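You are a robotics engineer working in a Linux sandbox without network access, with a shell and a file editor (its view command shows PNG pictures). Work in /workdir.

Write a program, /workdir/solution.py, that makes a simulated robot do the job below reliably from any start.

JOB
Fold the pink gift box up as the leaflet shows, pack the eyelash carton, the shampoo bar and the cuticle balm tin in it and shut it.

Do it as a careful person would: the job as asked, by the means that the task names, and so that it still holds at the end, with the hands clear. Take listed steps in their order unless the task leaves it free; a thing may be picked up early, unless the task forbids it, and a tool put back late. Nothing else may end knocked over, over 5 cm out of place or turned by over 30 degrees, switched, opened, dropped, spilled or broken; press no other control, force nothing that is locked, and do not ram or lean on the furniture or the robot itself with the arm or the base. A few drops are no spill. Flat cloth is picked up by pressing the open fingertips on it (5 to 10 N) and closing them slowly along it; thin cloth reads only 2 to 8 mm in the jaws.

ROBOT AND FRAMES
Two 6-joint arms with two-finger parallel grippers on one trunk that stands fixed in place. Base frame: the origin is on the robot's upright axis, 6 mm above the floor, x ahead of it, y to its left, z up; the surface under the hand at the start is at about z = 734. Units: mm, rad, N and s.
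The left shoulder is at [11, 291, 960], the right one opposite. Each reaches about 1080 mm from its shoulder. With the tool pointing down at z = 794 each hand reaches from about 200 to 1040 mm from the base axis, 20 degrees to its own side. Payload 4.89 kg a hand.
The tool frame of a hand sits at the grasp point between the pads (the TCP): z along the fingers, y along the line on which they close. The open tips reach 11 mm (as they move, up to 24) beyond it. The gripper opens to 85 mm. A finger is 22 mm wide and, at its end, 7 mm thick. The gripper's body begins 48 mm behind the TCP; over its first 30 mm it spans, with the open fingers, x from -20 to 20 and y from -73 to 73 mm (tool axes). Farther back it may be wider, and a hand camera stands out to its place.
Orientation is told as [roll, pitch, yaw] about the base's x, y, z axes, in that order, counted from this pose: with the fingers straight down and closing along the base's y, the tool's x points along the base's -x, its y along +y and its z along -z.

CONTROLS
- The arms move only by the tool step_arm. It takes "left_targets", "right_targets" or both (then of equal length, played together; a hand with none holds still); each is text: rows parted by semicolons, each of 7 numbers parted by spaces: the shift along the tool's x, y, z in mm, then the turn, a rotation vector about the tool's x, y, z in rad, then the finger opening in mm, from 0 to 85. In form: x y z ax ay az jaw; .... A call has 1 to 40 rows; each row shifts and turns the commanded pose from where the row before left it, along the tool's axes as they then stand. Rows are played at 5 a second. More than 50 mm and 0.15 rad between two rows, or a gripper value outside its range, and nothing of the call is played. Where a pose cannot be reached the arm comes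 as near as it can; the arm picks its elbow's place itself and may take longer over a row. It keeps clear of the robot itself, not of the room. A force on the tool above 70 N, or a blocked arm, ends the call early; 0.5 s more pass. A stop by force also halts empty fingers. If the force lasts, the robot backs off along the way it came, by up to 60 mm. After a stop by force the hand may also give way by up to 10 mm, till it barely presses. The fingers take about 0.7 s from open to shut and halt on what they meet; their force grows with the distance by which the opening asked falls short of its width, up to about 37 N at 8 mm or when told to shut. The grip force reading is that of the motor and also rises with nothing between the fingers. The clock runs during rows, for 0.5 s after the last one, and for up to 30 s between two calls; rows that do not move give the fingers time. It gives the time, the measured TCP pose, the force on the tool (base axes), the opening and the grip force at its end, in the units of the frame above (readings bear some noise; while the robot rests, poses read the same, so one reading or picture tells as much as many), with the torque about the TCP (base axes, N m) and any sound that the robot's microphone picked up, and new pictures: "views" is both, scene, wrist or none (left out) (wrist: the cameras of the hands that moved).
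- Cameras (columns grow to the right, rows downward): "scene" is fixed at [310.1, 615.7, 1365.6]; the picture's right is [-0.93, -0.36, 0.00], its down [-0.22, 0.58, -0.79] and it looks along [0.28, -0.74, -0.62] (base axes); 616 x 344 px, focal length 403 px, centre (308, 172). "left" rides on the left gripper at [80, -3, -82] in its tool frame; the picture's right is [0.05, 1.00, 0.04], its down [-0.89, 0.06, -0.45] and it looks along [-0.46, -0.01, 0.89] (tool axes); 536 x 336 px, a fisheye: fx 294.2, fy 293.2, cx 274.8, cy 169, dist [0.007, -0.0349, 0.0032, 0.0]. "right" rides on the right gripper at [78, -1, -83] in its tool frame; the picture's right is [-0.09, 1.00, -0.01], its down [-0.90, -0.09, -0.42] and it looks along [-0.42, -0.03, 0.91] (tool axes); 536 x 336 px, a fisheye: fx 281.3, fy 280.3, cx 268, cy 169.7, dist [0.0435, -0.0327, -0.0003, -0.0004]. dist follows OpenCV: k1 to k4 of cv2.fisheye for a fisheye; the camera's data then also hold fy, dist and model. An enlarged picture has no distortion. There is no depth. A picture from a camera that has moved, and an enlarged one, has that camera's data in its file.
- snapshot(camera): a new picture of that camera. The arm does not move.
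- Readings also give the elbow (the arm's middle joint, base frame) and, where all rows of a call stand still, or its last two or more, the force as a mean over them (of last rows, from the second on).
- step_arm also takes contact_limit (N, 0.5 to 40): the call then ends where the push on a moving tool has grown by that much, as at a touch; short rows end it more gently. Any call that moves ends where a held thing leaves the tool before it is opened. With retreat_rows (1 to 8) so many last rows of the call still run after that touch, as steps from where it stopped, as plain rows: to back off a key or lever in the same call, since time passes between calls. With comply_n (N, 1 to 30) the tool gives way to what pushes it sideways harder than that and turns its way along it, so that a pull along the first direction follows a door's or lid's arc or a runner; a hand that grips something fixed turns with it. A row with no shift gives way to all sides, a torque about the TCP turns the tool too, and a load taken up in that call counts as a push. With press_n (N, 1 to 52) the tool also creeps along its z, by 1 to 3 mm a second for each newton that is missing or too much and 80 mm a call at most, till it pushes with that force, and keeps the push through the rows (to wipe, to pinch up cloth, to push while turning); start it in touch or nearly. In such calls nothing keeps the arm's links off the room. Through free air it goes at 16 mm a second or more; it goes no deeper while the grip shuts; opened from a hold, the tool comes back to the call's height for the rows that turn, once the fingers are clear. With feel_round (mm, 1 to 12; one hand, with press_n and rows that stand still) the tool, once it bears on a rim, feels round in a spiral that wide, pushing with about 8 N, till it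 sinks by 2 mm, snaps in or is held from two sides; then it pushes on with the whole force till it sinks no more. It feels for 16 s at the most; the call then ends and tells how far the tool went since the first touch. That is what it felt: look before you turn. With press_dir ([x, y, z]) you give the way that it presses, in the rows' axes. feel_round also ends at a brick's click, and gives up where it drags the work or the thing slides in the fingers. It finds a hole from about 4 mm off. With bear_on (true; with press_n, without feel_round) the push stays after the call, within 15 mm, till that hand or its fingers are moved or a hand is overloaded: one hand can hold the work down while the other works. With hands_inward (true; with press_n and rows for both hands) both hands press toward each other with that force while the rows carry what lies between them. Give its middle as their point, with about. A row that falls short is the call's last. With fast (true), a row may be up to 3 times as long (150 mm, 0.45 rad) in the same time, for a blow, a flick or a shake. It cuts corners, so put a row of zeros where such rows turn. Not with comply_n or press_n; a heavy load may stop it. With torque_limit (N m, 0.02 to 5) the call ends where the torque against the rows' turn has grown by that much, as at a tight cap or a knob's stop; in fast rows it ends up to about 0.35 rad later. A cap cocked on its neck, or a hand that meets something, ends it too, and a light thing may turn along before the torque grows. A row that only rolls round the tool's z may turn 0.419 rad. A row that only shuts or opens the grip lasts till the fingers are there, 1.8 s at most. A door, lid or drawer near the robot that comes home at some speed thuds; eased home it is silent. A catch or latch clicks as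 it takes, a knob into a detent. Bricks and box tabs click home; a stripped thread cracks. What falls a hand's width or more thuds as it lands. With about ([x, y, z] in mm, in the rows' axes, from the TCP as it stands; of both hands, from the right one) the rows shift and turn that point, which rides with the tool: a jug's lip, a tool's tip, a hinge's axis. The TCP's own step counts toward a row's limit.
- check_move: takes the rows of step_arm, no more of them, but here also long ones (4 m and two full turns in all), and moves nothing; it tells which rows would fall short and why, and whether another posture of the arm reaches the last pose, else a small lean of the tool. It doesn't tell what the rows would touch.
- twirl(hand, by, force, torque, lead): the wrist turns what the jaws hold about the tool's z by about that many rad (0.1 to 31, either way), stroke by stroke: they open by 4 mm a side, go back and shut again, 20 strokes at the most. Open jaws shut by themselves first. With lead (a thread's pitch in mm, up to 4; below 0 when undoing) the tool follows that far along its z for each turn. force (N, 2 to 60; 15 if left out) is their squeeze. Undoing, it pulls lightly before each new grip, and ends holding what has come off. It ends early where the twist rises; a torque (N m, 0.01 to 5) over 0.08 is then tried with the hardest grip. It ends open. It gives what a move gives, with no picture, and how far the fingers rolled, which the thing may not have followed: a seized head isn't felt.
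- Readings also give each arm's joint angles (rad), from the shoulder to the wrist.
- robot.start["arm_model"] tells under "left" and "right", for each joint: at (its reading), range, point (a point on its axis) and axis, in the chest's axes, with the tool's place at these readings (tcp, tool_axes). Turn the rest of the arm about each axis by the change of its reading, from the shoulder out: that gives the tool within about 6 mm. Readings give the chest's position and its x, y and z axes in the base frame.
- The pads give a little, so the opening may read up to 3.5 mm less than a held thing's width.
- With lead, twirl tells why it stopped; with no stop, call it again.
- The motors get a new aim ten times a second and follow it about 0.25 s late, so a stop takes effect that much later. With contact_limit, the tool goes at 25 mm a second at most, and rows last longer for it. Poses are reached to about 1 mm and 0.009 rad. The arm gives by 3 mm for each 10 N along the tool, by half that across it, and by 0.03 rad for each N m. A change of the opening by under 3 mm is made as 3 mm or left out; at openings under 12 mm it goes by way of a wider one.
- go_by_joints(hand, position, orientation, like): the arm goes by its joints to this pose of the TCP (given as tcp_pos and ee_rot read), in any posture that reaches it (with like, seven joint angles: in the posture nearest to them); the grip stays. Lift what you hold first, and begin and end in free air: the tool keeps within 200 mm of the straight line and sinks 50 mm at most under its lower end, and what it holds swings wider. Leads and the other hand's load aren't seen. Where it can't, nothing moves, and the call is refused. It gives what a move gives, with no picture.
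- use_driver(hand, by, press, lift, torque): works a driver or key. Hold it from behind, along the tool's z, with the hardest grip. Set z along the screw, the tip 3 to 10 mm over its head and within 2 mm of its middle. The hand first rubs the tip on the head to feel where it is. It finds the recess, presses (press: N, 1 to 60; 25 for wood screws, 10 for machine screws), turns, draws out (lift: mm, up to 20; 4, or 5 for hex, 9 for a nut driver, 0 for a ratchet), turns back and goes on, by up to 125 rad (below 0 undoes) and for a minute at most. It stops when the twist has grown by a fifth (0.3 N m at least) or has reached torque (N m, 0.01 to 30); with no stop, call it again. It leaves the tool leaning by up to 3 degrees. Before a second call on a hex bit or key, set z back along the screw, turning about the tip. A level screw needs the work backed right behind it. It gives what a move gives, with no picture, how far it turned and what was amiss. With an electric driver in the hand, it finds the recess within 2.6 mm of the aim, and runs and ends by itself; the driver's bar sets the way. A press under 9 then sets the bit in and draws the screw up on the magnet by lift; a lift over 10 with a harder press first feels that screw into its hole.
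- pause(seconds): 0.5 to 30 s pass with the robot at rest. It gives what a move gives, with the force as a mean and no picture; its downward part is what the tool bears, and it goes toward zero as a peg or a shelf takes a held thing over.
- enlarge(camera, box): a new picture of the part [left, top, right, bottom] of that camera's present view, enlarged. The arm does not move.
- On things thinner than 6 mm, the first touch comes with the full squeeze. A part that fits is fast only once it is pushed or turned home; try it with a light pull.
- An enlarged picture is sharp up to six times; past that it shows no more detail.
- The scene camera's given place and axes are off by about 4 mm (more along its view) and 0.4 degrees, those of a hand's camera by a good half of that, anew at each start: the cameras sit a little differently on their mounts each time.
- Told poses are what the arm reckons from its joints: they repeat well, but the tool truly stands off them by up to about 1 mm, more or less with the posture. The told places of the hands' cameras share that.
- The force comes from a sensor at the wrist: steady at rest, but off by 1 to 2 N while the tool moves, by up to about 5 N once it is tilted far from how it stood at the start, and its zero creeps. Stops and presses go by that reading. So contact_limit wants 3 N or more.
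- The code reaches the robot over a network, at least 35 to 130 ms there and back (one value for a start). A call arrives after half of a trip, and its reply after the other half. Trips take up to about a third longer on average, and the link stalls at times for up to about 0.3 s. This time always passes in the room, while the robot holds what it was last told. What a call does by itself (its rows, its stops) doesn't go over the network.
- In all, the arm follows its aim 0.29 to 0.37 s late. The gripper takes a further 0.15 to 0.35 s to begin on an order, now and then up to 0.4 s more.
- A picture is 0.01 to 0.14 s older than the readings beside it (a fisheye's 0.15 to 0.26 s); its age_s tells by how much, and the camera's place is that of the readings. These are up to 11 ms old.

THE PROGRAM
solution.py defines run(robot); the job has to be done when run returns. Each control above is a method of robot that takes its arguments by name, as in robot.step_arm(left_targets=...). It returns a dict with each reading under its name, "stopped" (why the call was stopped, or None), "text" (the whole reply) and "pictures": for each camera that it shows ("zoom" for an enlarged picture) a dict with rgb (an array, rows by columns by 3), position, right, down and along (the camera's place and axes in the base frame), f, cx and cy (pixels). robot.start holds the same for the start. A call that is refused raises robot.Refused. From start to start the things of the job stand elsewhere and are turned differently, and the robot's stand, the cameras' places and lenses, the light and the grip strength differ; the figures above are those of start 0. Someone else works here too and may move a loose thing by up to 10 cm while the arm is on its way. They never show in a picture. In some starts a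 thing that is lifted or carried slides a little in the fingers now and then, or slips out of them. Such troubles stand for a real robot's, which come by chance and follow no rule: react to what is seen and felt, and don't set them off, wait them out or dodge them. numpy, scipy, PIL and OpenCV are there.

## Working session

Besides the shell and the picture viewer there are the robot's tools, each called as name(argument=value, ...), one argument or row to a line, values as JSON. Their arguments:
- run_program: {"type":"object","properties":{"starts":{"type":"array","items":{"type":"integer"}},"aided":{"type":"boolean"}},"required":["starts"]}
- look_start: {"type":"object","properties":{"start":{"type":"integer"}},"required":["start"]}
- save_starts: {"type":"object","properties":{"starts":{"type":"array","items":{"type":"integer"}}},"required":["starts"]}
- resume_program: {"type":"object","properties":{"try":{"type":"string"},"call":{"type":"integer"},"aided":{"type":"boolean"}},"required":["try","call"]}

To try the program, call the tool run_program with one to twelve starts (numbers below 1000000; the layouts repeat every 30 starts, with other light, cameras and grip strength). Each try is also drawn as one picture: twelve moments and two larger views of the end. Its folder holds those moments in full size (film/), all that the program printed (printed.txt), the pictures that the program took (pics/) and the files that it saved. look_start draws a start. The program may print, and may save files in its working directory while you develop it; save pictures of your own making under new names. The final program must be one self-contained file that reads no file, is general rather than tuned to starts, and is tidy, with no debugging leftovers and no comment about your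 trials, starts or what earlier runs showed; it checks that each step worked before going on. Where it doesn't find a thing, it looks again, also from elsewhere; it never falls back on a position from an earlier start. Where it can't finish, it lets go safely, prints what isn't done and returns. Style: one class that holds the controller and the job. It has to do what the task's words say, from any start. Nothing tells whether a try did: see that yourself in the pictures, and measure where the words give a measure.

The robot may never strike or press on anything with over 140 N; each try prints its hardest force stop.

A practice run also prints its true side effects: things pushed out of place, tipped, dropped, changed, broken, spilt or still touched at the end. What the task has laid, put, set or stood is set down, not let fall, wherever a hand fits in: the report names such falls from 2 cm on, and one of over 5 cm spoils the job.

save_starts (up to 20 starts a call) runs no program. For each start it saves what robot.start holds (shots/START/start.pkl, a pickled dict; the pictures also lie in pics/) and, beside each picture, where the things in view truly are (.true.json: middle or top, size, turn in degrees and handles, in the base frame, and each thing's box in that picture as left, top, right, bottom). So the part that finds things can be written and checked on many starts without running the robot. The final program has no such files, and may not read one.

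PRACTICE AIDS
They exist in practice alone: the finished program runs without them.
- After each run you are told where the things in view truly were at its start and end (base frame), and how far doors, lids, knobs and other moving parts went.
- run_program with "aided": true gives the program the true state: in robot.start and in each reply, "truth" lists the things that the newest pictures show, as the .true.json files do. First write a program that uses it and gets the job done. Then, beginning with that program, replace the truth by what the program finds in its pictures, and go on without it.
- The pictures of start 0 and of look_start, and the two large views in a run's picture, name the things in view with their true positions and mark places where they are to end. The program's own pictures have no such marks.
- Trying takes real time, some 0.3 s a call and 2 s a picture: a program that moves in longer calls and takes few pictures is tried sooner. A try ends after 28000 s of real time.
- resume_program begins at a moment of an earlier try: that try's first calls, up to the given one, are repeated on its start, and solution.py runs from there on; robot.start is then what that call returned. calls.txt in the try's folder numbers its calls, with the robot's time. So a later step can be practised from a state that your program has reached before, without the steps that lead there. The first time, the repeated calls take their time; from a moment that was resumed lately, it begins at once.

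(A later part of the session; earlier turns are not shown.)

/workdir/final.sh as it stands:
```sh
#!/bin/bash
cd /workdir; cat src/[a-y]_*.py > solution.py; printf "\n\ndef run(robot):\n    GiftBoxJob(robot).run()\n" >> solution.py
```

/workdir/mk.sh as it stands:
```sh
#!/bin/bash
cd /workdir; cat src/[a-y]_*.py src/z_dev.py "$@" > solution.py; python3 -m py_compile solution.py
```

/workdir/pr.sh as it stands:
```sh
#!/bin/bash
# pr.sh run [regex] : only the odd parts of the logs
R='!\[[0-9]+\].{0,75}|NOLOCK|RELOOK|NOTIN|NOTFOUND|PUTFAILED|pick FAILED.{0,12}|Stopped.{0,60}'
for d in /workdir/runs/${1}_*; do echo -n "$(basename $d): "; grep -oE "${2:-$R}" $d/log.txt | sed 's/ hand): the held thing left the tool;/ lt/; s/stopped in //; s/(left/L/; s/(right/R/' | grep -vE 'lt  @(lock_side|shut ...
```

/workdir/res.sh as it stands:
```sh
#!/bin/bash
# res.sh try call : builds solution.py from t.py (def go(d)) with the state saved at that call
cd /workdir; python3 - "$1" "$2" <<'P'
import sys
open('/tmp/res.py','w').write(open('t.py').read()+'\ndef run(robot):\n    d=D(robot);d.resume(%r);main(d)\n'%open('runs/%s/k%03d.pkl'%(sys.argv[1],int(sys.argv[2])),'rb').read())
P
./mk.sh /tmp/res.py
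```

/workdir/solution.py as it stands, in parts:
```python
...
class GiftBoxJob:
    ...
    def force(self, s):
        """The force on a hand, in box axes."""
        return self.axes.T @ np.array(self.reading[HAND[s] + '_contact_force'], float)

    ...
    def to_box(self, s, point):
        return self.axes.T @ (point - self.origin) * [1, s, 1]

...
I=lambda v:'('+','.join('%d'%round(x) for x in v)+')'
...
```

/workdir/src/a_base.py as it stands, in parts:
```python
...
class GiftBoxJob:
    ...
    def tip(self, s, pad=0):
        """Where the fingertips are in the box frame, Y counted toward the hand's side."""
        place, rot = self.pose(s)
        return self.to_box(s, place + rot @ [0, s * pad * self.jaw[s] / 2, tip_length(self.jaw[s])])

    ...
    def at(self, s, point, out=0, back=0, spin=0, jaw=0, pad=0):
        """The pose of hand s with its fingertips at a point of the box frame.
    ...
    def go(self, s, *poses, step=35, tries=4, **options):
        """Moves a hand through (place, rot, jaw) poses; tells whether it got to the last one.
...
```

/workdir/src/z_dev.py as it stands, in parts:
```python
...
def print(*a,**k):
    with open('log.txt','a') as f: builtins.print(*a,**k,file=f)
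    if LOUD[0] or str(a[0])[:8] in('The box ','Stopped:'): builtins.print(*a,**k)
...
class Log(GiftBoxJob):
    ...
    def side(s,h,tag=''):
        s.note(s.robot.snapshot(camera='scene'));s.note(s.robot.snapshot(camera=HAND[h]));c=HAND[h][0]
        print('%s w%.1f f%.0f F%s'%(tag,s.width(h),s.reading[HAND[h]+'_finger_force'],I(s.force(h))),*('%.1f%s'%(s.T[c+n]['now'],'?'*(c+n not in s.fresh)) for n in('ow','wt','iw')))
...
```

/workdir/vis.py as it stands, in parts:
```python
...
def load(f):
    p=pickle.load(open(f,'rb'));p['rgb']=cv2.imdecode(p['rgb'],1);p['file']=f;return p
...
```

run_program(
  starts=[93026,12013,12062,12132,14],
  aided=true,
)

```text
start 93026: the program ran to its end; ended at 1053 s after 529 calls; force stops 0; side effects: none; picture: runs/079_start93026/film.png
truly, at the start (base frame, mm): pink gift box middle [500.0, 320.0, 746.0], turned -110.0 degrees; eyelash carton middle [586.0, -48.0, 758.0], turned 141.0 degrees; pink gift box inside top [504.0, 319.0, 747.0], turned -110.0 degrees; shampoo bar middle [644.0, 13.0, 761.0], turned 55.0 degrees; cuticle balm tin middle [721.0, 67.0, 759.0], turned 130.0 degrees; pink gift box left outer wall middle [542.0, 436.0, 746.0], turned to -0.0 degrees (shut 90.0, open 0.0); pink gift box left wall top middle [553.0, 467.0, 746.0], turned to 0.0 degrees (shut 90.0, open 0.0); pink gift box left back ear middle [616.0, 399.0, 746.0], turned to 0.0 degrees (shut 90.0, open 0.0); gift goods board middle [669.0, 0.0, 748.0], turned 132.0 degrees; pink gift box left front ear middle [461.0, 455.0, 746.0], turned to -0.0 degrees (shut 90.0, open 0.0); pink gift box left inner wall middle [564.0, 497.0, 746.0], turned to 0.0 degrees (shut 90.0, open 0.0); pink gift box back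 wall middle [579.0, 292.0, 746.0], turned to -0.0 degrees (shut 90.0, open 0.0); pink gift box front wall middle [422.0, 348.0, 746.0], turned to 0.0 degrees (shut 90.0, open 0.0); pink gift box left lid wing middle [691.0, 361.0, 746.0], turned to 0.0 degrees (shut 90.0, open 0.0); pink gift box lid middle [656.0, 264.0, 746.0], turned to -0.0 degrees (shut 90.0, open 0.0); pink gift box right outer wall middle [459.0, 204.0, 746.0], turned to -0.0 degrees (shut 90.0, open 0.0)
truly, at the end (base frame, mm): pink gift box middle [511.0, 322.0, 746.0], turned -110.0 degrees; eyelash carton middle [512.0, 326.0, 755.0], turned -111.0 degrees; pink gift box inside top [515.0, 321.0, 747.0], turned -110.0 degrees; shampoo bar middle [503.0, 299.0, 773.0], turned -21.0 degrees; cuticle balm tin middle [528.0, 350.0, 771.0], turned 129.0 degrees; pink gift box right wall top middle [480.0, 237.0, 805.0], turned to 94.0 degrees (shut 90.0, open 0.0); pink gift box left wall top middle [542.0, 407.0, 805.0], turned to 93.6 degrees (shut 90.0, open 0.0); pink gift box right front ear middle [451.0, 248.0, 774.0], turned to 89.5 degrees (shut 90.0, open 0.0); pink gift box left front ear middle [513.0, 417.0, 774.0], turned to 89.5 degrees (shut 90.0, open 0.0); pink gift box right outer wall middle [479.0, 234.0, 776.0], turned to 89.5 degrees (shut 90.0, open 0.0); pink gift box left outer wall middle [543.0, 410.0, 776.0], turned to 89.5 degrees (shut 90.0, open 0.0); pink gift box right inner wall middle [481.0, 241.0, 775.0], turned to 85.3 degrees (shut 90.0, open 0.0); pink gift box right lid wing middle [484.0, 246.0, 781.0], turned to 92.4 degrees (shut 90.0, open 0.0); pink gift box left inner wall middle [540.0, 403.0, 775.0], turned to 85.7 degrees (shut 90.0, open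 0.0); pink gift box left lid wing middle [539.0, 398.0, 781.0], turned to 92.4 degrees (shut 90.0, open 0.0); pink gift box right back ear middle [508.0, 227.0, 774.0], turned to 89.5 degrees (shut 90.0, open 0.0)
truly, parts that move: pink gift box left outer wall turns from 90 (shut) to 0 (open) degrees: -0 at the start, -0 to 90.4 on the way, 89.5 at the end; pink gift box left wall top turns from 90 (shut) to 0 (open) degrees: 0 at the start, -0.2 to 98.9 on the way, 93.6 at the end; pink gift box left back ear turns from 90 (shut) to 0 (open) degrees: 0 at the start, -25.2 to 149.3 on the way, 89.5 at the end; pink gift box left front ear turns from 90 (shut) to 0 (open) degrees: -0 at the start, -40.4 to 151.6 on the way, 89.5 at the end; pink gift box left inner wall turns from 90 (shut) to 0 (open) degrees: 0 at the start, 0 to 106.6 on the way, 85.7 at the end; pink gift box back wall turns from 90 (shut) to 0 (open) degrees: -0 at the start, -0 to 145.5 on the way, 91.1 at the end; pink gift box front wall turns from 90 (shut) to 0 (open) degrees: 0 at the start, 0 to 149.9 on the way, 89.2 at the end; pink gift box left lid wing turns from 90 (shut) to 0 (open) degrees: 0 at the start, 0 to 158.8 on the way, 92.4 at the end
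The box is folded, packed and shut.

start 12013: the program ran to its end; ended at 1085 s after 550 calls; force stops 0; side effects: none; picture: runs/079_start12013/film.png
truly, at the start (base frame, mm): pink gift box middle [414.0, 444.0, 737.0], turned -111.0 degrees; eyelash carton middle [671.0, -71.0, 751.0], turned 4.0 degrees; pink gift box inside top [417.0, 443.0, 739.0], turned -111.0 degrees; shampoo bar middle [653.0, 6.0, 752.0], turned -80.0 degrees; cuticle balm tin middle [657.0, 106.0, 752.0], turned 27.0 degrees; gift goods board middle [668.0, 15.0, 739.0], turned -174.0 degrees; pink gift box left outer wall middle [458.0, 559.0, 737.0], turned to -0.0 degrees (shut 90.0, open 0.0); pink gift box front wall middle [336.0, 474.0, 737.0], turned to 0.0 degrees (shut 90.0, open 0.0); pink gift box left front ear middle [378.0, 580.0, 737.0], turned to -0.0 degrees (shut 90.0, open 0.0); pink gift box left wall top middle [470.0, 589.0, 737.0], turned to 0.0 degrees (shut 90.0, open 0.0); pink gift box back wall middle [492.0, 414.0, 737.0], turned to -0.0 degrees (shut 90.0, open 0.0); pink gift box left back ear middle [531.0, 521.0, 737.0], turned to 0.0 degrees (shut 90.0, open 0.0); pink gift box left inner wall middle [481.0, 620.0, 737.0], turned to 0.0 degrees (shut 90.0, open 0.0); pink gift box right outer wall middle [370.0, 329.0, 737.0], turned to -0.0 degrees (shut 90.0, open 0.0); pink gift box right front ear middle [296.0, 367.0, 737.0], turned to -0.0 degrees (shut 90.0, open 0.0); pink gift box lid middle [568.0, 385.0, 737.0], turned to -0.0 degrees (shut 90.0, open 0.0)
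truly, at the end (base frame, mm): pink gift box middle [521.0, 392.0, 737.0], turned -110.0 degrees; eyelash carton middle [522.0, 398.0, 747.0], turned 70.0 degrees; pink gift box inside top [525.0, 391.0, 739.0], turned -110.0 degrees; shampoo bar middle [517.0, 368.0, 765.0], turned 159.0 degrees; cuticle balm tin middle [538.0, 421.0, 765.0], turned 20.0 degrees; pink gift box left wall top middle [552.0, 477.0, 796.0], turned to 93.4 degrees (shut 90.0, open 0.0); pink gift box right wall top middle [490.0, 308.0, 796.0], turned to 94.0 degrees (shut 90.0, open 0.0); pink gift box left front ear middle [523.0, 487.0, 766.0], turned to 89.5 degrees (shut 90.0, open 0.0); pink gift box right front ear middle [461.0, 318.0, 766.0], turned to 89.5 degrees (shut 90.0, open 0.0); pink gift box left outer wall middle [553.0, 480.0, 767.0], turned to 89.5 degrees (shut 90.0, open 0.0); pink gift box right outer wall middle [489.0, 304.0, 767.0], turned to 89.5 degrees (shut 90.0, open 0.0); pink gift box left inner wall middle [551.0, 473.0, 767.0], turned to 85.9 degrees (shut 90.0, open 0.0); pink gift box left lid wing middle [550.0, 468.0, 773.0], turned to 92.4 degrees (shut 90.0, open 0.0); pink gift box right lid wing middle [494.0, 315.0, 773.0], turned to 90.5 degrees (shut 90.0, open 0.0); pink gift box right inner wall middle [491.0, 311.0, 767.0], turned to 85.3 degrees (shut 90.0, open 0.0); pink gift box left back ear middle [580.0, 467.0, 765.0], turned to 89.5 degrees (shut 90.0, open 0.0)
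truly, parts that move: pink gift box left outer wall turns from 90 (shut) to 0 (open) degrees: -0 at the start, -0 to 90.4 on the way, 89.5 at the end; pink gift box front wall turns from 90 (shut) to 0 (open) degrees: 0 at the start, 0 to 149.6 on the way, 89.3 at the end; pink gift box left front ear turns from 90 (shut) to 0 (open) degrees: -0 at the start, -39.3 to 152.6 on the way, 89.5 at the end; pink gift box left wall top turns from 90 (shut) to 0 (open) degrees: 0 at the start, -0.1 to 98.6 on the way, 93.4 at the end; pink gift box back wall turns from 90 (shut) to 0 (open) degrees: -0 at the start, -0 to 145.3 on the way, 91 at the end; pink gift box left back ear turns from 90 (shut) to 0 (open) degrees: 0 at the start, -24.6 to 149.9 on the way, 89.5 at the end; pink gift box left inner wall turns from 90 (shut) to 0 (open) degrees: 0 at the start, 0 to 109.9 on the way, 85.9 at the end; pink gift box right outer wall turns from 90 (shut) to 0 (open) degrees: -0 at the start, -0 to 90.4 on the way, 89.5 at the end
The box is folded, packed and shut.

start 12062: the program ran to its end; ended at 1106 s after 574 calls; force stops 0; side effects: none; picture: runs/079_start12062/film.png
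truly, at the start (base frame, mm): pink gift box middle [699.0, 272.0, 743.0], turned -127.0 degrees; eyelash carton middle [711.0, -15.0, 756.0], turned -76.0 degrees; pink gift box inside top [703.0, 270.0, 744.0], turned -127.0 degrees; shampoo bar middle [802.0, -49.0, 756.0], turned -53.0 degrees; cuticle balm tin middle [903.0, -28.0, 756.0], turned 119.0 degrees; gift goods board middle [806.0, -31.0, 744.0], turned 85.0 degrees; pink gift box left front ear middle [701.0, 413.0, 743.0], turned to -0.0 degrees (shut 90.0, open 0.0); pink gift box right inner wall middle [587.0, 121.0, 743.0], turned to 0.0 degrees (shut 90.0, open 0.0); pink gift box front wall middle [633.0, 322.0, 743.0], turned to 0.0 degrees (shut 90.0, open 0.0); pink gift box left outer wall middle [773.0, 371.0, 743.0], turned to -0.0 degrees (shut 90.0, open 0.0); pink gift box left wall top middle [792.0, 398.0, 743.0], turned to 0.0 degrees (shut 90.0, open 0.0); pink gift box left inner wall middle [812.0, 424.0, 743.0], turned to 0.0 degrees (shut 90.0, open 0.0); pink gift box right lid wing middle [771.0, 90.0, 743.0], turned to 0.0 degrees (shut 90.0, open 0.0); pink gift box right wall top middle [607.0, 147.0, 743.0], turned to 0.0 degrees (shut 90.0, open 0.0); pink gift box right back ear middle [698.0, 132.0, 743.0], turned to 0.0 degrees (shut 90.0, open 0.0); pink gift box right outer wall middle [626.0, 174.0, 743.0], turned to -0.0 degrees (shut 90.0, open 0.0)
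truly, at the end (base frame, mm): pink gift box middle [707.0, 269.0, 743.0], turned -125.0 degrees; eyelash carton middle [712.0, 273.0, 753.0], turned -125.0 degrees; pink gift box inside top [711.0, 267.0, 744.0], turned -125.0 degrees; shampoo bar middle [695.0, 248.0, 770.0], turned -38.0 degrees; cuticle balm tin middle [731.0, 292.0, 770.0], turned 115.0 degrees; pink gift box left wall top middle [759.0, 343.0, 802.0], turned to 93.5 degrees (shut 90.0, open 0.0); pink gift box right wall top middle [656.0, 195.0, 802.0], turned to 92.6 degrees (shut 90.0, open 0.0); pink gift box right front ear middle [631.0, 212.0, 771.0], turned to 89.5 degrees (shut 90.0, open 0.0); pink gift box left front ear middle [734.0, 360.0, 771.0], turned to 89.5 degrees (shut 90.0, open 0.0); pink gift box left outer wall middle [761.0, 346.0, 773.0], turned to 89.5 degrees (shut 90.0, open 0.0); pink gift box right outer wall middle [654.0, 192.0, 773.0], turned to 89.5 degrees (shut 90.0, open 0.0); pink gift box left inner wall middle [757.0, 340.0, 773.0], turned to 85.8 degrees (shut 90.0, open 0.0); pink gift box right lid wing middle [661.0, 201.0, 778.0], turned to 90.5 degrees (shut 90.0, open 0.0); pink gift box left lid wing middle [755.0, 335.0, 778.0], turned to 92.0 degrees (shut 90.0, open 0.0); pink gift box right inner wall middle [658.0, 198.0, 773.0], turned to 86.7 degrees (shut 90.0, open 0.0); pink gift box left back ear middle [783.0, 326.0, 771.0], turned to 89.5 degrees (shut 90.0, open 0.0)
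truly, parts that move: pink gift box left front ear turns from 90 (shut) to 0 (open) degrees: -0 at the start, -28.8 to 152 on the way, 89.5 at the end; pink gift box right inner wall turns from 90 (shut) to 0 (open) degrees: 0 at the start, 0 to 108.6 on the way, 86.7 at the end; pink gift box front wall turns from 90 (shut) to 0 (open) degrees: 0 at the start, 0 to 147.2 on the way, 89.3 at the end; pink gift box left outer wall turns from 90 (shut) to 0 (open) degrees: -0 at the start, -0 to 90.9 on the way, 89.5 at the end; pink gift box left wall top turns from 90 (shut) to 0 (open) degrees: 0 at the start, -0.2 to 96.7 on the way, 93.5 at the end; pink gift box left inner wall turns from 90 (shut) to 0 (open) degrees: 0 at the start, 0 to 108.3 on the way, 85.8 at the end; pink gift box right lid wing turns from 90 (shut) to 0 (open) degrees: 0 at the start, 0 to 153.1 on the way, 90.5 at the end; pink gift box right wall top turns from 90 (shut) to 0 (open) degrees: 0 at the start, -0.1 to 98 on the way, 92.6 at the end
The box is folded, packed and shut.

start 12132: the program ran to its end; ended at 1006 s after 521 calls; force stops 0; side effects: none; picture: runs/079_start12132/film.png
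truly, at the start (base frame, mm): pink gift box middle [670.0, -140.0, 749.0], turned -150.0 degrees; eyelash carton middle [510.0, -405.0, 762.0], turned 48.0 degrees; pink gift box inside top [672.0, -144.0, 751.0], turned -150.0 degrees; shampoo bar middle [603.0, -445.0, 764.0], turned -171.0 degrees; cuticle balm tin middle [625.0, -511.0, 762.0], turned 41.0 degrees; pink gift box front wall middle [628.0, -69.0, 749.0], turned to 0.0 degrees (shut 90.0, open 0.0); pink gift box right front ear middle [530.0, -127.0, 749.0], turned to -0.0 degrees (shut 90.0, open 0.0); pink gift box left front ear middle [727.0, -12.0, 749.0], turned to -0.0 degrees (shut 90.0, open 0.0); pink gift box right outer wall middle [563.0, -202.0, 749.0], turned to -0.0 degrees (shut 90.0, open 0.0); pink gift box right wall top middle [535.0, -219.0, 749.0], turned to 0.0 degrees (shut 90.0, open 0.0); pink gift box right inner wall middle [507.0, -235.0, 749.0], turned to 0.0 degrees (shut 90.0, open 0.0); pink gift box left outer wall middle [776.0, -79.0, 749.0], turned to -0.0 degrees (shut 90.0, open 0.0); pink gift box back wall middle [712.0, -213.0, 749.0], turned to -0.0 degrees (shut 90.0, open 0.0); pink gift box left wall top middle [804.0, -62.0, 749.0], turned to 0.0 degrees (shut 90.0, open 0.0); pink gift box right back ear middle [613.0, -269.0, 749.0], turned to 0.0 degrees (shut 90.0, open 0.0); gift goods board middle [582.0, -458.0, 751.0], turned 39.0 degrees
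truly, at the end (base frame, mm): pink gift box middle [671.0, -149.0, 749.0], turned -145.0 degrees; eyelash carton middle [673.0, -149.0, 759.0], turned 35.0 degrees; pink gift box inside top [674.0, -152.0, 751.0], turned -145.0 degrees; shampoo bar middle [653.0, -164.0, 777.0], turned 125.0 degrees; cuticle balm tin middle [703.0, -134.0, 775.0], turned 51.0 degrees; pink gift box right wall top middle [598.0, -201.0, 808.0], turned to 92.8 degrees (shut 90.0, open 0.0); pink gift box left wall top middle [745.0, -97.0, 808.0], turned to 93.5 degrees (shut 90.0, open 0.0); pink gift box right front ear middle [580.0, -176.0, 778.0], turned to 89.5 degrees (shut 90.0, open 0.0); pink gift box right outer wall middle [595.0, -203.0, 779.0], turned to 89.5 degrees (shut 90.0, open 0.0); pink gift box left front ear middle [727.0, -72.0, 778.0], turned to 89.5 degrees (shut 90.0, open 0.0); pink gift box left outer wall middle [748.0, -95.0, 779.0], turned to 89.5 degrees (shut 90.0, open 0.0); pink gift box right inner wall middle [601.0, -199.0, 779.0], turned to 86.5 degrees (shut 90.0, open 0.0); pink gift box right lid wing middle [605.0, -197.0, 784.0], turned to 91.3 degrees (shut 90.0, open 0.0); pink gift box left inner wall middle [742.0, -99.0, 779.0], turned to 85.8 degrees (shut 90.0, open 0.0); pink gift box right back ear middle [615.0, -225.0, 777.0], turned to 89.5 degrees (shut 90.0, open 0.0); pink gift box left back ear middle [762.0, -121.0, 777.0], turned to 89.5 degrees (shut 90.0, open 0.0)
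truly, parts that move: pink gift box front wall turns from 90 (shut) to 0 (open) degrees: 0 at the start, 0 to 149.7 on the way, 89.2 at the end; pink gift box right front ear turns from 90 (shut) to 0 (open) degrees: -0 at the start, -39.3 to 152.3 on the way, 89.5 at the end; pink gift box left front ear turns from 90 (shut) to 0 (open) degrees: -0 at the start, -39.3 to 153 on the way, 89.5 at the end; pink gift box right outer wall turns from 90 (shut) to 0 (open) degrees: -0 at the start, -0 to 90.5 on the way, 89.5 at the end; pink gift box right wall top turns from 90 (shut) to 0 (open) degrees: 0 at the start, -0.2 to 98.6 on the way, 92.8 at the end; pink gift box right inner wall turns from 90 (shut) to 0 (open) degrees: 0 at the start, 0 to 108 on the way, 86.5 at the end; pink gift box left outer wall turns from 90 (shut) to 0 (open) degrees: -0 at the start, -0 to 90.6 on the way, 89.5 at the end; pink gift box back wall turns from 90 (shut) to 0 (open) degrees: -0 at the start, -0 to 146.3 on the way, 91.1 at the end
The box is folded, packed and shut.

start 14: the program ran to its end; ended at 964 s after 520 calls; force stops 1, the hardest at 96 N; side effects: none; picture: runs/079_start14/film.png
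truly, at the start (base frame, mm): pink gift box middle [594.0, 345.0, 738.0], turned -51.0 degrees; eyelash carton middle [746.0, -60.0, 751.0], turned 71.0 degrees; pink gift box inside top [597.0, 347.0, 740.0], turned -51.0 degrees; shampoo bar middle [685.0, -33.0, 752.0], turned -120.0 degrees; cuticle balm tin middle [606.0, 23.0, 752.0], turned 156.0 degrees; pink gift box left front ear middle [458.0, 382.0, 738.0], turned to -0.0 degrees (shut 90.0, open 0.0); pink gift box front wall middle [529.0, 292.0, 738.0], turned to 0.0 degrees (shut 90.0, open 0.0); pink gift box left outer wall middle [516.0, 440.0, 738.0], turned to -0.0 degrees (shut 90.0, open 0.0); gift goods board middle [693.0, -14.0, 740.0], turned -118.0 degrees; pink gift box left wall top middle [496.0, 466.0, 738.0], turned to 0.0 degrees (shut 90.0, open 0.0); pink gift box left inner wall middle [476.0, 491.0, 738.0], turned to 0.0 degrees (shut 90.0, open 0.0); pink gift box left back ear middle [586.0, 485.0, 738.0], turned to 0.0 degrees (shut 90.0, open 0.0); pink gift box back wall middle [659.0, 397.0, 738.0], turned to -0.0 degrees (shut 90.0, open 0.0); pink gift box right front ear middle [601.0, 205.0, 738.0], turned to -0.0 degrees (shut 90.0, open 0.0); pink gift box right outer wall middle [671.0, 249.0, 738.0], turned to -0.0 degrees (shut 90.0, open 0.0); pink gift box right wall top middle [691.0, 223.0, 738.0], turned to 0.0 degrees (shut 90.0, open 0.0)
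truly, at the end (base frame, mm): pink gift box middle [604.0, 352.0, 738.0], turned -55.0 degrees; eyelash carton middle [608.0, 356.0, 747.0], turned 123.0 degrees; pink gift box inside top [607.0, 354.0, 740.0], turned -55.0 degrees; shampoo bar middle [620.0, 334.0, 764.0], turned -145.0 degrees; cuticle balm tin middle [589.0, 383.0, 764.0], turned -154.0 degrees; pink gift box left wall top middle [553.0, 426.0, 797.0], turned to 94.0 degrees (shut 90.0, open 0.0); pink gift box right wall top middle [655.0, 278.0, 797.0], turned to 93.6 degrees (shut 90.0, open 0.0); pink gift box left front ear middle [528.0, 409.0, 767.0], turned to 89.5 degrees (shut 90.0, open 0.0); pink gift box right front ear middle [630.0, 260.0, 767.0], turned to 89.5 degrees (shut 90.0, open 0.0); pink gift box left outer wall middle [551.0, 429.0, 768.0], turned to 89.6 degrees (shut 90.0, open 0.0); pink gift box right outer wall middle [657.0, 275.0, 768.0], turned to 89.5 degrees (shut 90.0, open 0.0); pink gift box left lid wing middle [559.0, 420.0, 773.0], turned to 90.9 degrees (shut 90.0, open 0.0); pink gift box left inner wall middle [555.0, 423.0, 768.0], turned to 85.3 degrees (shut 90.0, open 0.0); pink gift box right inner wall middle [653.0, 281.0, 768.0], turned to 85.7 degrees (shut 90.0, open 0.0); pink gift box right lid wing middle [651.0, 286.0, 773.0], turned to 92.4 degrees (shut 90.0, open 0.0); pink gift box left back ear middle [577.0, 443.0, 766.0], turned to 89.5 degrees (shut 90.0, open 0.0)
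truly, parts that move: pink gift box left front ear turns from 90 (shut) to 0 (open) degrees: -0 at the start, -41.6 to 151.8 on the way, 89.5 at the end; pink gift box front wall turns from 90 (shut) to 0 (open) degrees: 0 at the start, 0 to 150.2 on the way, 89.4 at the end; pink gift box left outer wall turns from 90 (shut) to 0 (open) degrees: -0 at the start, -0 to 90.4 on the way, 89.6 at the end; pink gift box left wall top turns from 90 (shut) to 0 (open) degrees: 0 at the start, -0.3 to 98.6 on the way, 94 at the end; pink gift box left inner wall turns from 90 (shut) to 0 (open) degrees: 0 at the start, 0 to 110.9 on the way, 85.3 at the end; pink gift box left back ear turns from 90 (shut) to 0 (open) degrees: 0 at the start, -26.4 to 148.2 on the way, 89.5 at the end; pink gift box back wall turns from 90 (shut) to 0 (open) degrees: -0 at the start, -0 to 145.9 on the way, 91 at the end; pink gift box right front ear turns from 90 (shut) to 0 (open) degrees: -0 at the start, -41.6 to 152.9 on the way, 89.5 at the end
The box is folded, packed and shut.
```

```bash
cd /workdir; ./pr.sh 079; grep -n -B4 -A3 'force on' runs/079_start14/log.txt | cut -c1-240; cat > lidang.py <<'E'
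import glob,pickle,sys,numpy as np
for d in sorted(glob.glob('runs/%s*'%sys.argv[1])):
    V=[pickle.load(open(f,'rb')) for f in sorted(glob.glob(d+'/v*.pkl'))];r=[]
    for a,b in zip(V,V[1:]):
        t=b.get('tag')
        if isinstance(t,dict) and t!=a['tag'] and {27,93,55}&set(t.values()):
            T=a['truth'];r.append('%.0f+%.0f:%.0f'%(T['bw']['now'],T['l']['now'],np.linalg.norm(np.subtract(b['truth']['pink gift box']['centre'],T['pink gift box']['centre']))))
    print(d[14:],*r)
E
python3 lidang.py 079;python3 lidang.py 068
```

```text
079_start12013: 
079_start12062: pick FAILED w-10.7 f0.0 
079_start12132: 
079_start14: ![238] row 10 L hand): the force on the tool passed its limit at 9 
079_start93026: 
10-
11-  ![227] heard: click, click @lock_side+24
12-[236] low=90/90 lwt=92/80 liw=91/99 lbe/90
13-
14:  ![238] stopped in row 10 (left hand): the force on the tool passed its limit at 96 N ( @seat_side+6
15-[254] l/5 liw/85 lwt/94 [266] row=49/90 rwt=54/56 riw=27/23
16-
17-  ![269] stopped in row 11 (right hand): the held thing left the tool;  @lock_side+17
12013 86+11:0 88+3:0 89+3:2 90+4:2 90+4:0
12062 85+13:1 88+6:0 89+6:1 89+6:1 90+6:0
12132 86+10:0 88+6:0 89+6:1 91+11:2 90+6:0
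14 86+11:0 88+5:1 89+5:1 90+6:2 90+5:0
93026 86+11:0 88+4:0 89+5:1 90+6:1 90+5:1
12 86+9:1 88+7:0 89+7:1 91+12:2 90+7:0
13 85+12:1 88+9:19 89+5:1 90+5:1 90+5:0
14 86+9:0 88+7:0 89+6:2 90+8:1 90+6:0
20 86+9:0 88+7:0 89+6:2 89+7:2 90+7:0
21 86+10:1 88+7:0 89+6:1 90+8:1 90+7:1
25 86+9:0 88+6:0 89+6:2 90+6:2 90+6:0
```

```bash
cd /workdir; grep -o ' z [-0-9.]*' runs/079_start14/log.txt; cat > t.py <<'E'
D=Log
def main(self):
    s=1
    def pose(z): return self.at(s,(0,86,z),0,14)
    self.go(s,self.at(s,(-30,165,140),10,14),pose(85));self.go(s,pose(70),step=4)
    for z in (66,63,61,59,57,55,53,51,49):
        ok=self.go(s,pose(z),step=4);self.side(s,'%d tip%.1f'%(z,self.tip(s)[2]))
        if not ok: break
    self.go(s,pose(75));self.side(s,'up')
E
./res.sh 079_start14 236
```

```text
 z -0.7
```

resume_program(
  try="079_start14",
  call=236,
  aided=true,
)

```text
start 14: the program ran to its end; ended at 485 s after 33 calls; force stops 0; side effects: gift box is still touched; picture: runs/080_start14/film.png
truly, at the start (base frame, mm): pink gift box middle [594.0, 345.0, 738.0], turned -51.0 degrees; eyelash carton middle [746.0, -60.0, 751.0], turned 71.0 degrees; pink gift box inside top [597.0, 347.0, 740.0], turned -51.0 degrees; shampoo bar middle [685.0, -33.0, 752.0], turned -120.0 degrees; cuticle balm tin middle [606.0, 23.0, 752.0], turned 156.0 degrees; pink gift box left front ear middle [458.0, 382.0, 738.0], turned to -0.0 degrees (shut 90.0, open 0.0); pink gift box front wall middle [529.0, 292.0, 738.0], turned to 0.0 degrees (shut 90.0, open 0.0); pink gift box left outer wall middle [516.0, 440.0, 738.0], turned to -0.0 degrees (shut 90.0, open 0.0); gift goods board middle [693.0, -14.0, 740.0], turned -118.0 degrees; pink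 gift box left wall top middle [496.0, 466.0, 738.0], turned to 0.0 degrees (shut 90.0, open 0.0); pink gift box left inner wall middle [476.0, 491.0, 738.0], turned to 0.0 degrees (shut 90.0, open 0.0); pink gift box left back ear middle [586.0, 485.0, 738.0], turned to 0.0 degrees (shut 90.0, open 0.0); pink gift box back wall middle [659.0, 397.0, 738.0], turned to -0.0 degrees (shut 90.0, open 0.0); pink gift box right front ear middle [601.0, 205.0, 738.0], turned to -0.0 degrees (shut 90.0, open 0.0); pink gift box right outer wall middle [671.0, 249.0, 738.0], turned to -0.0 degrees (shut 90.0, open 0.0); pink gift box right wall top middle [691.0, 223.0, 738.0], turned to 0.0 degrees (shut 90.0, open 0.0)
truly, at the end (base frame, mm): pink gift box middle [600.0, 352.0, 738.0], turned -53.0 degrees; eyelash carton middle [746.0, -60.0, 751.0], turned 71.0 degrees; pink gift box inside top [603.0, 354.0, 740.0], turned -53.0 degrees; shampoo bar middle [685.0, -33.0, 752.0], turned -120.0 degrees; cuticle balm tin middle [606.0, 23.0, 752.0], turned 156.0 degrees; pink gift box left wall top middle [545.0, 424.0, 797.0], turned to 94.1 degrees (shut 90.0, open 0.0); pink gift box left lid wing middle [575.0, 463.0, 849.0], turned to 1.3 degrees (shut 90.0, open 0.0); pink gift box front wall middle [556.0, 318.0, 767.0], turned to 88.0 degrees (shut 90.0, open 0.0); pink gift box right front ear middle [629.0, 261.0, 767.0], turned to 89.6 degrees (shut 90.0, open 0.0); pink gift box back wall middle [644.0, 385.0, 768.0], turned to 88.0 degrees (shut 90.0, open 0.0); pink gift box right back ear middle [679.0, 298.0, 767.0], turned to 88.2 degrees (shut 90.0, open 0.0); pink gift box left inner wall middle [547.0, 421.0, 768.0], turned to 85.2 degrees (shut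 90.0, open 0.0); pink gift box left outer wall middle [543.0, 426.0, 768.0], turned to 89.5 degrees (shut 90.0, open 0.0); pink gift box left front ear middle [520.0, 405.0, 767.0], turned to 89.5 degrees (shut 90.0, open 0.0); pink gift box right outer wall middle [669.0, 260.0, 758.0], turned to 42.3 degrees (shut 90.0, open 0.0); pink gift box lid middle [638.0, 381.0, 849.0], turned to 10.7 degrees (shut 90.0, open 0.0)
truly, parts that move: pink gift box left front ear turns from 90 (shut) to 0 (open) degrees: -0 at the start, -41.6 to 151.8 on the way, 89.5 at the end; pink gift box front wall turns from 90 (shut) to 0 (open) degrees: 0 at the start, 0 to 150.2 on the way, 88 at the end; pink gift box left outer wall turns from 90 (shut) to 0 (open) degrees: -0 at the start, -0 to 90.4 on the way, 89.5 at the end; pink gift box left wall top turns from 90 (shut) to 0 (open) degrees: 0 at the start, -0.3 to 98.6 on the way, 94.1 at the end; pink gift box left inner wall turns from 90 (shut) to 0 (open) degrees: 0 at the start, 0 to 110.9 on the way, 85.2 at the end; pink gift box left back ear turns from 90 (shut) to 0 (open) degrees: 0 at the start, -26.4 to 148.2 on the way, 89.5 at the end; pink gift box back wall turns from 90 (shut) to 0 (open) degrees: -0 at the start, -0 to 145.9 on the way, 88 at the end; pink gift box right front ear turns from 90 (shut) to 0 (open) degrees: -0 at the start, -41.6 to 152.9 on the way, 89.6 at the end
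66 tip65.7 w0.0 f24 F(0,-1,2) 89.6 80.4 98.8
63 tip65.0 w0.0 f24 F(0,-6,8) 89.5 80.4 98.8
61 tip64.7 w0.0 f23 F(-1,-6,13) 89.6 80.4 98.8
59 tip64.5 w0.0 f24 F(-2,-5,15) 89.6 80.8 98.4
57 tip63.3 w0.0 f25 F(-2,-6,18) 89.5 88.8 90.5
55 tip62.4 w0.0 f24 F(-3,-5,22) 89.6 95.0 85.5
53 tip62.2 w0.0 f24 F(-1,-5,25) 89.6 94.9 85.5
51 tip62.1 w0.0 f24 F(-2,-5,30) 89.6 94.9 85.5
49 tip60.5 w0.0 f24 F(1,-12,28) 89.6 94.8 85.2
up w0.0 f0 F(-1,-1,0) 89.5 94.1 85.2
```

```bash
cd /workdir; cp runs/079_start14/k236.pkl /tmp/k236.pkl; cat > t.py <<'E'
D=Log
def main(self):
    s=1
    print([l[:230] for l in self.robot.start['text'].split('\n') if 'stop' in l or 'heard' in l])
    print('tip',self.tip(s),'F',I(self.force(s)),'holder',self.tip(-s),I(self.force(-s)))
    self.side(s,'now');print('box',self.to_box(1,np.array(self.T['pink gift box']['centre'])),'top',self.to_box(1,np.array(self.T['lwt']['centre'])))
E
./res.sh 079_start14 236
```

```text
(no output)
```

resume_program(
  try="079_start14",
  call=238,
  aided=true,
)

```text
start 14: the program ran to its end; ended at 478 s after 3 calls; force stops 1, the hardest at 96 N; side effects: gift box is still touched; gift box left roll is still touched; picture: runs/081_start14/film.png
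truly, at the start (base frame, mm): pink gift box middle [594.0, 345.0, 738.0], turned -51.0 degrees; eyelash carton middle [746.0, -60.0, 751.0], turned 71.0 degrees; pink gift box inside top [597.0, 347.0, 740.0], turned -51.0 degrees; shampoo bar middle [685.0, -33.0, 752.0], turned -120.0 degrees; cuticle balm tin middle [606.0, 23.0, 752.0], turned 156.0 degrees; pink gift box left front ear middle [458.0, 382.0, 738.0], turned to -0.0 degrees (shut 90.0, open 0.0); pink gift box front wall middle [529.0, 292.0, 738.0], turned to 0.0 degrees (shut 90.0, open 0.0); pink gift box left outer wall middle [516.0, 440.0, 738.0], turned to -0.0 degrees (shut 90.0, open 0.0); gift goods board middle [693.0, -14.0, 740.0], turned -118.0 degrees; pink gift box left wall top middle [496.0, 466.0, 738.0], turned to 0.0 degrees (shut 90.0, open 0.0); pink gift box left inner wall middle [476.0, 491.0, 738.0], turned to 0.0 degrees (shut 90.0, open 0.0); pink gift box left back ear middle [586.0, 485.0, 738.0], turned to 0.0 degrees (shut 90.0, open 0.0); pink gift box back wall middle [659.0, 397.0, 738.0], turned to -0.0 degrees (shut 90.0, open 0.0); pink gift box right front ear middle [601.0, 205.0, 738.0], turned to -0.0 degrees (shut 90.0, open 0.0); pink gift box right outer wall middle [671.0, 249.0, 738.0], turned to -0.0 degrees (shut 90.0, open 0.0); pink gift box right wall top middle [691.0, 223.0, 738.0], turned to 0.0 degrees (shut 90.0, open 0.0)
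truly, at the end (base frame, mm): pink gift box middle [599.0, 352.0, 738.0], turned -53.0 degrees; pink gift box inside top [603.0, 354.0, 740.0], turned -53.0 degrees; shampoo bar middle [685.0, -33.0, 752.0], turned -120.0 degrees; pink gift box left wall top middle [545.0, 423.0, 797.0], turned to 94.3 degrees (shut 90.0, open 0.0); pink gift box left inner wall middle [547.0, 420.0, 768.0], turned to 85.0 degrees (shut 90.0, open 0.0); pink gift box left outer wall middle [543.0, 426.0, 768.0], turned to 89.7 degrees (shut 90.0, open 0.0); pink gift box left front ear middle [520.0, 404.0, 767.0], turned to 89.5 degrees (shut 90.0, open 0.0); pink gift box front wall middle [556.0, 318.0, 767.0], turned to 88.0 degrees (shut 90.0, open 0.0); pink gift box right front ear middle [629.0, 261.0, 767.0], turned to 89.6 degrees (shut 90.0, open 0.0); pink gift box back wall middle [643.0, 385.0, 768.0], turned to 88.0 degrees (shut 90.0, open 0.0); pink gift box left lid wing middle [575.0, 463.0, 849.0], turned to 1.3 degrees (shut 90.0, open 0.0); pink gift box right back ear middle [679.0, 298.0, 767.0], turned to 88.2 degrees (shut 90.0, open 0.0); pink gift box right outer wall middle [669.0, 260.0, 758.0], turned to 42.3 degrees (shut 90.0, open 0.0); pink gift box lid middle [638.0, 381.0, 849.0], turned to 10.7 degrees (shut 90.0, open 0.0); pink gift box right wall top middle [684.0, 241.0, 780.0], turned to 1.3 degrees (shut 90.0, open 0.0); pink gift box right lid wing middle [700.0, 298.0, 850.0], turned to 0.0 degrees (shut 90.0, open 0.0)
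truly, parts that move: pink gift box left front ear turns from 90 (shut) to 0 (open) degrees: -0 at the start, -41.6 to 151.8 on the way, 89.5 at the end; pink gift box front wall turns from 90 (shut) to 0 (open) degrees: 0 at the start, 0 to 150.2 on the way, 88 at the end; pink gift box left outer wall turns from 90 (shut) to 0 (open) degrees: -0 at the start, -0 to 90.4 on the way, 89.7 at the end; pink gift box left wall top turns from 90 (shut) to 0 (open) degrees: 0 at the start, -0.3 to 98.6 on the way, 94.3 at the end; pink gift box left inner wall turns from 90 (shut) to 0 (open) degrees: 0 at the start, 0 to 110.9 on the way, 85 at the end; pink gift box left back ear turns from 90 (shut) to 0 (open) degrees: 0 at the start, -26.4 to 148.2 on the way, 89.5 at the end; pink gift box back wall turns from 90 (shut) to 0 (open) degrees: -0 at the start, -0 to 145.9 on the way, 88 at the end; pink gift box right front ear turns from 90 (shut) to 0 (open) degrees: -0 at the start, -41.6 to 152.9 on the way, 89.6 at the end
['stops so far: 1, the hardest at 96 N', 'stopped in row 10 (left hand): the force on the tool passed its limit at 96 N (the readings are from after the stop); the commanded pose is now the measured one']
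tip [-3.3 80.1 71. ] F (-2,-6,6) holder [ 1.4 18.3  8.7] (-2,2,4)
now w1.9 f0 F(-2,-6,6) 89.6 94.3 85.0
box [-0.3  4.5  2.1] top [-0.6 93.7 61.1]
```

```bash
cd /workdir && cat final.sh && grep -n "def seat_side" -A60 src/c_fold.py
```

```text
#!/bin/bash
cd /workdir; cat src/[a-y]_*.py > solution.py; printf "\n\ndef run(robot):\n    GiftBoxJob(robot).run()\n" >> solution.py
167:    def seat_side(self, s):
168-        """Presses a locked side wall home."""
169-        def pose(z):
170-            return self.at(s, (0, 86, z), 0, 14)
171-
172-        self.go(s, self.at(s, (-30, 165, 140), 10, 14), pose(85))
173-        self.go(s, pose(70), pose(49), step=4)
174-        self.go(s, pose(85), self.at(s, (-30, 130, 120), 10, 14))
```

```bash
cd /workdir && cat res.sh && cat t.py && wc -l src/*.py && diff -r src bak/src_079 && echo same
```

```text
#!/bin/bash
# res.sh try call : builds solution.py from t.py (def go(d)) with the state saved at that call
cd /workdir; python3 - "$1" "$2" <<'P'
import sys
open('/tmp/res.py','w').write(open('t.py').read()+'\ndef run(robot):\n    d=D(robot);d.resume(%r);main(d)\n'%open('runs/%s/k%03d.pkl'%(sys.argv[1],int(sys.argv[2])),'rb').read())
P
./mk.sh /tmp/res.py
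D=Log
def main(self):
    s=1
    print([l[:230] for l in self.robot.start['text'].split('\n') if 'stop' in l or 'heard' in l])
    print('tip',self.tip(s),'F',I(self.force(s)),'holder',self.tip(-s),I(self.force(-s)))
    self.side(s,'now');print('box',self.to_box(1,np.array(self.T['pink gift box']['centre'])),'top',self.to_box(1,np.array(self.T['lwt']['centre'])))
  552 src/a_base.py
  133 src/b_see.py
  174 src/c_fold.py
   92 src/d_lid.py
  127 src/e_pack.py
  143 src/f_job.py
  105 src/z_dev.py
 1326 total
same
```

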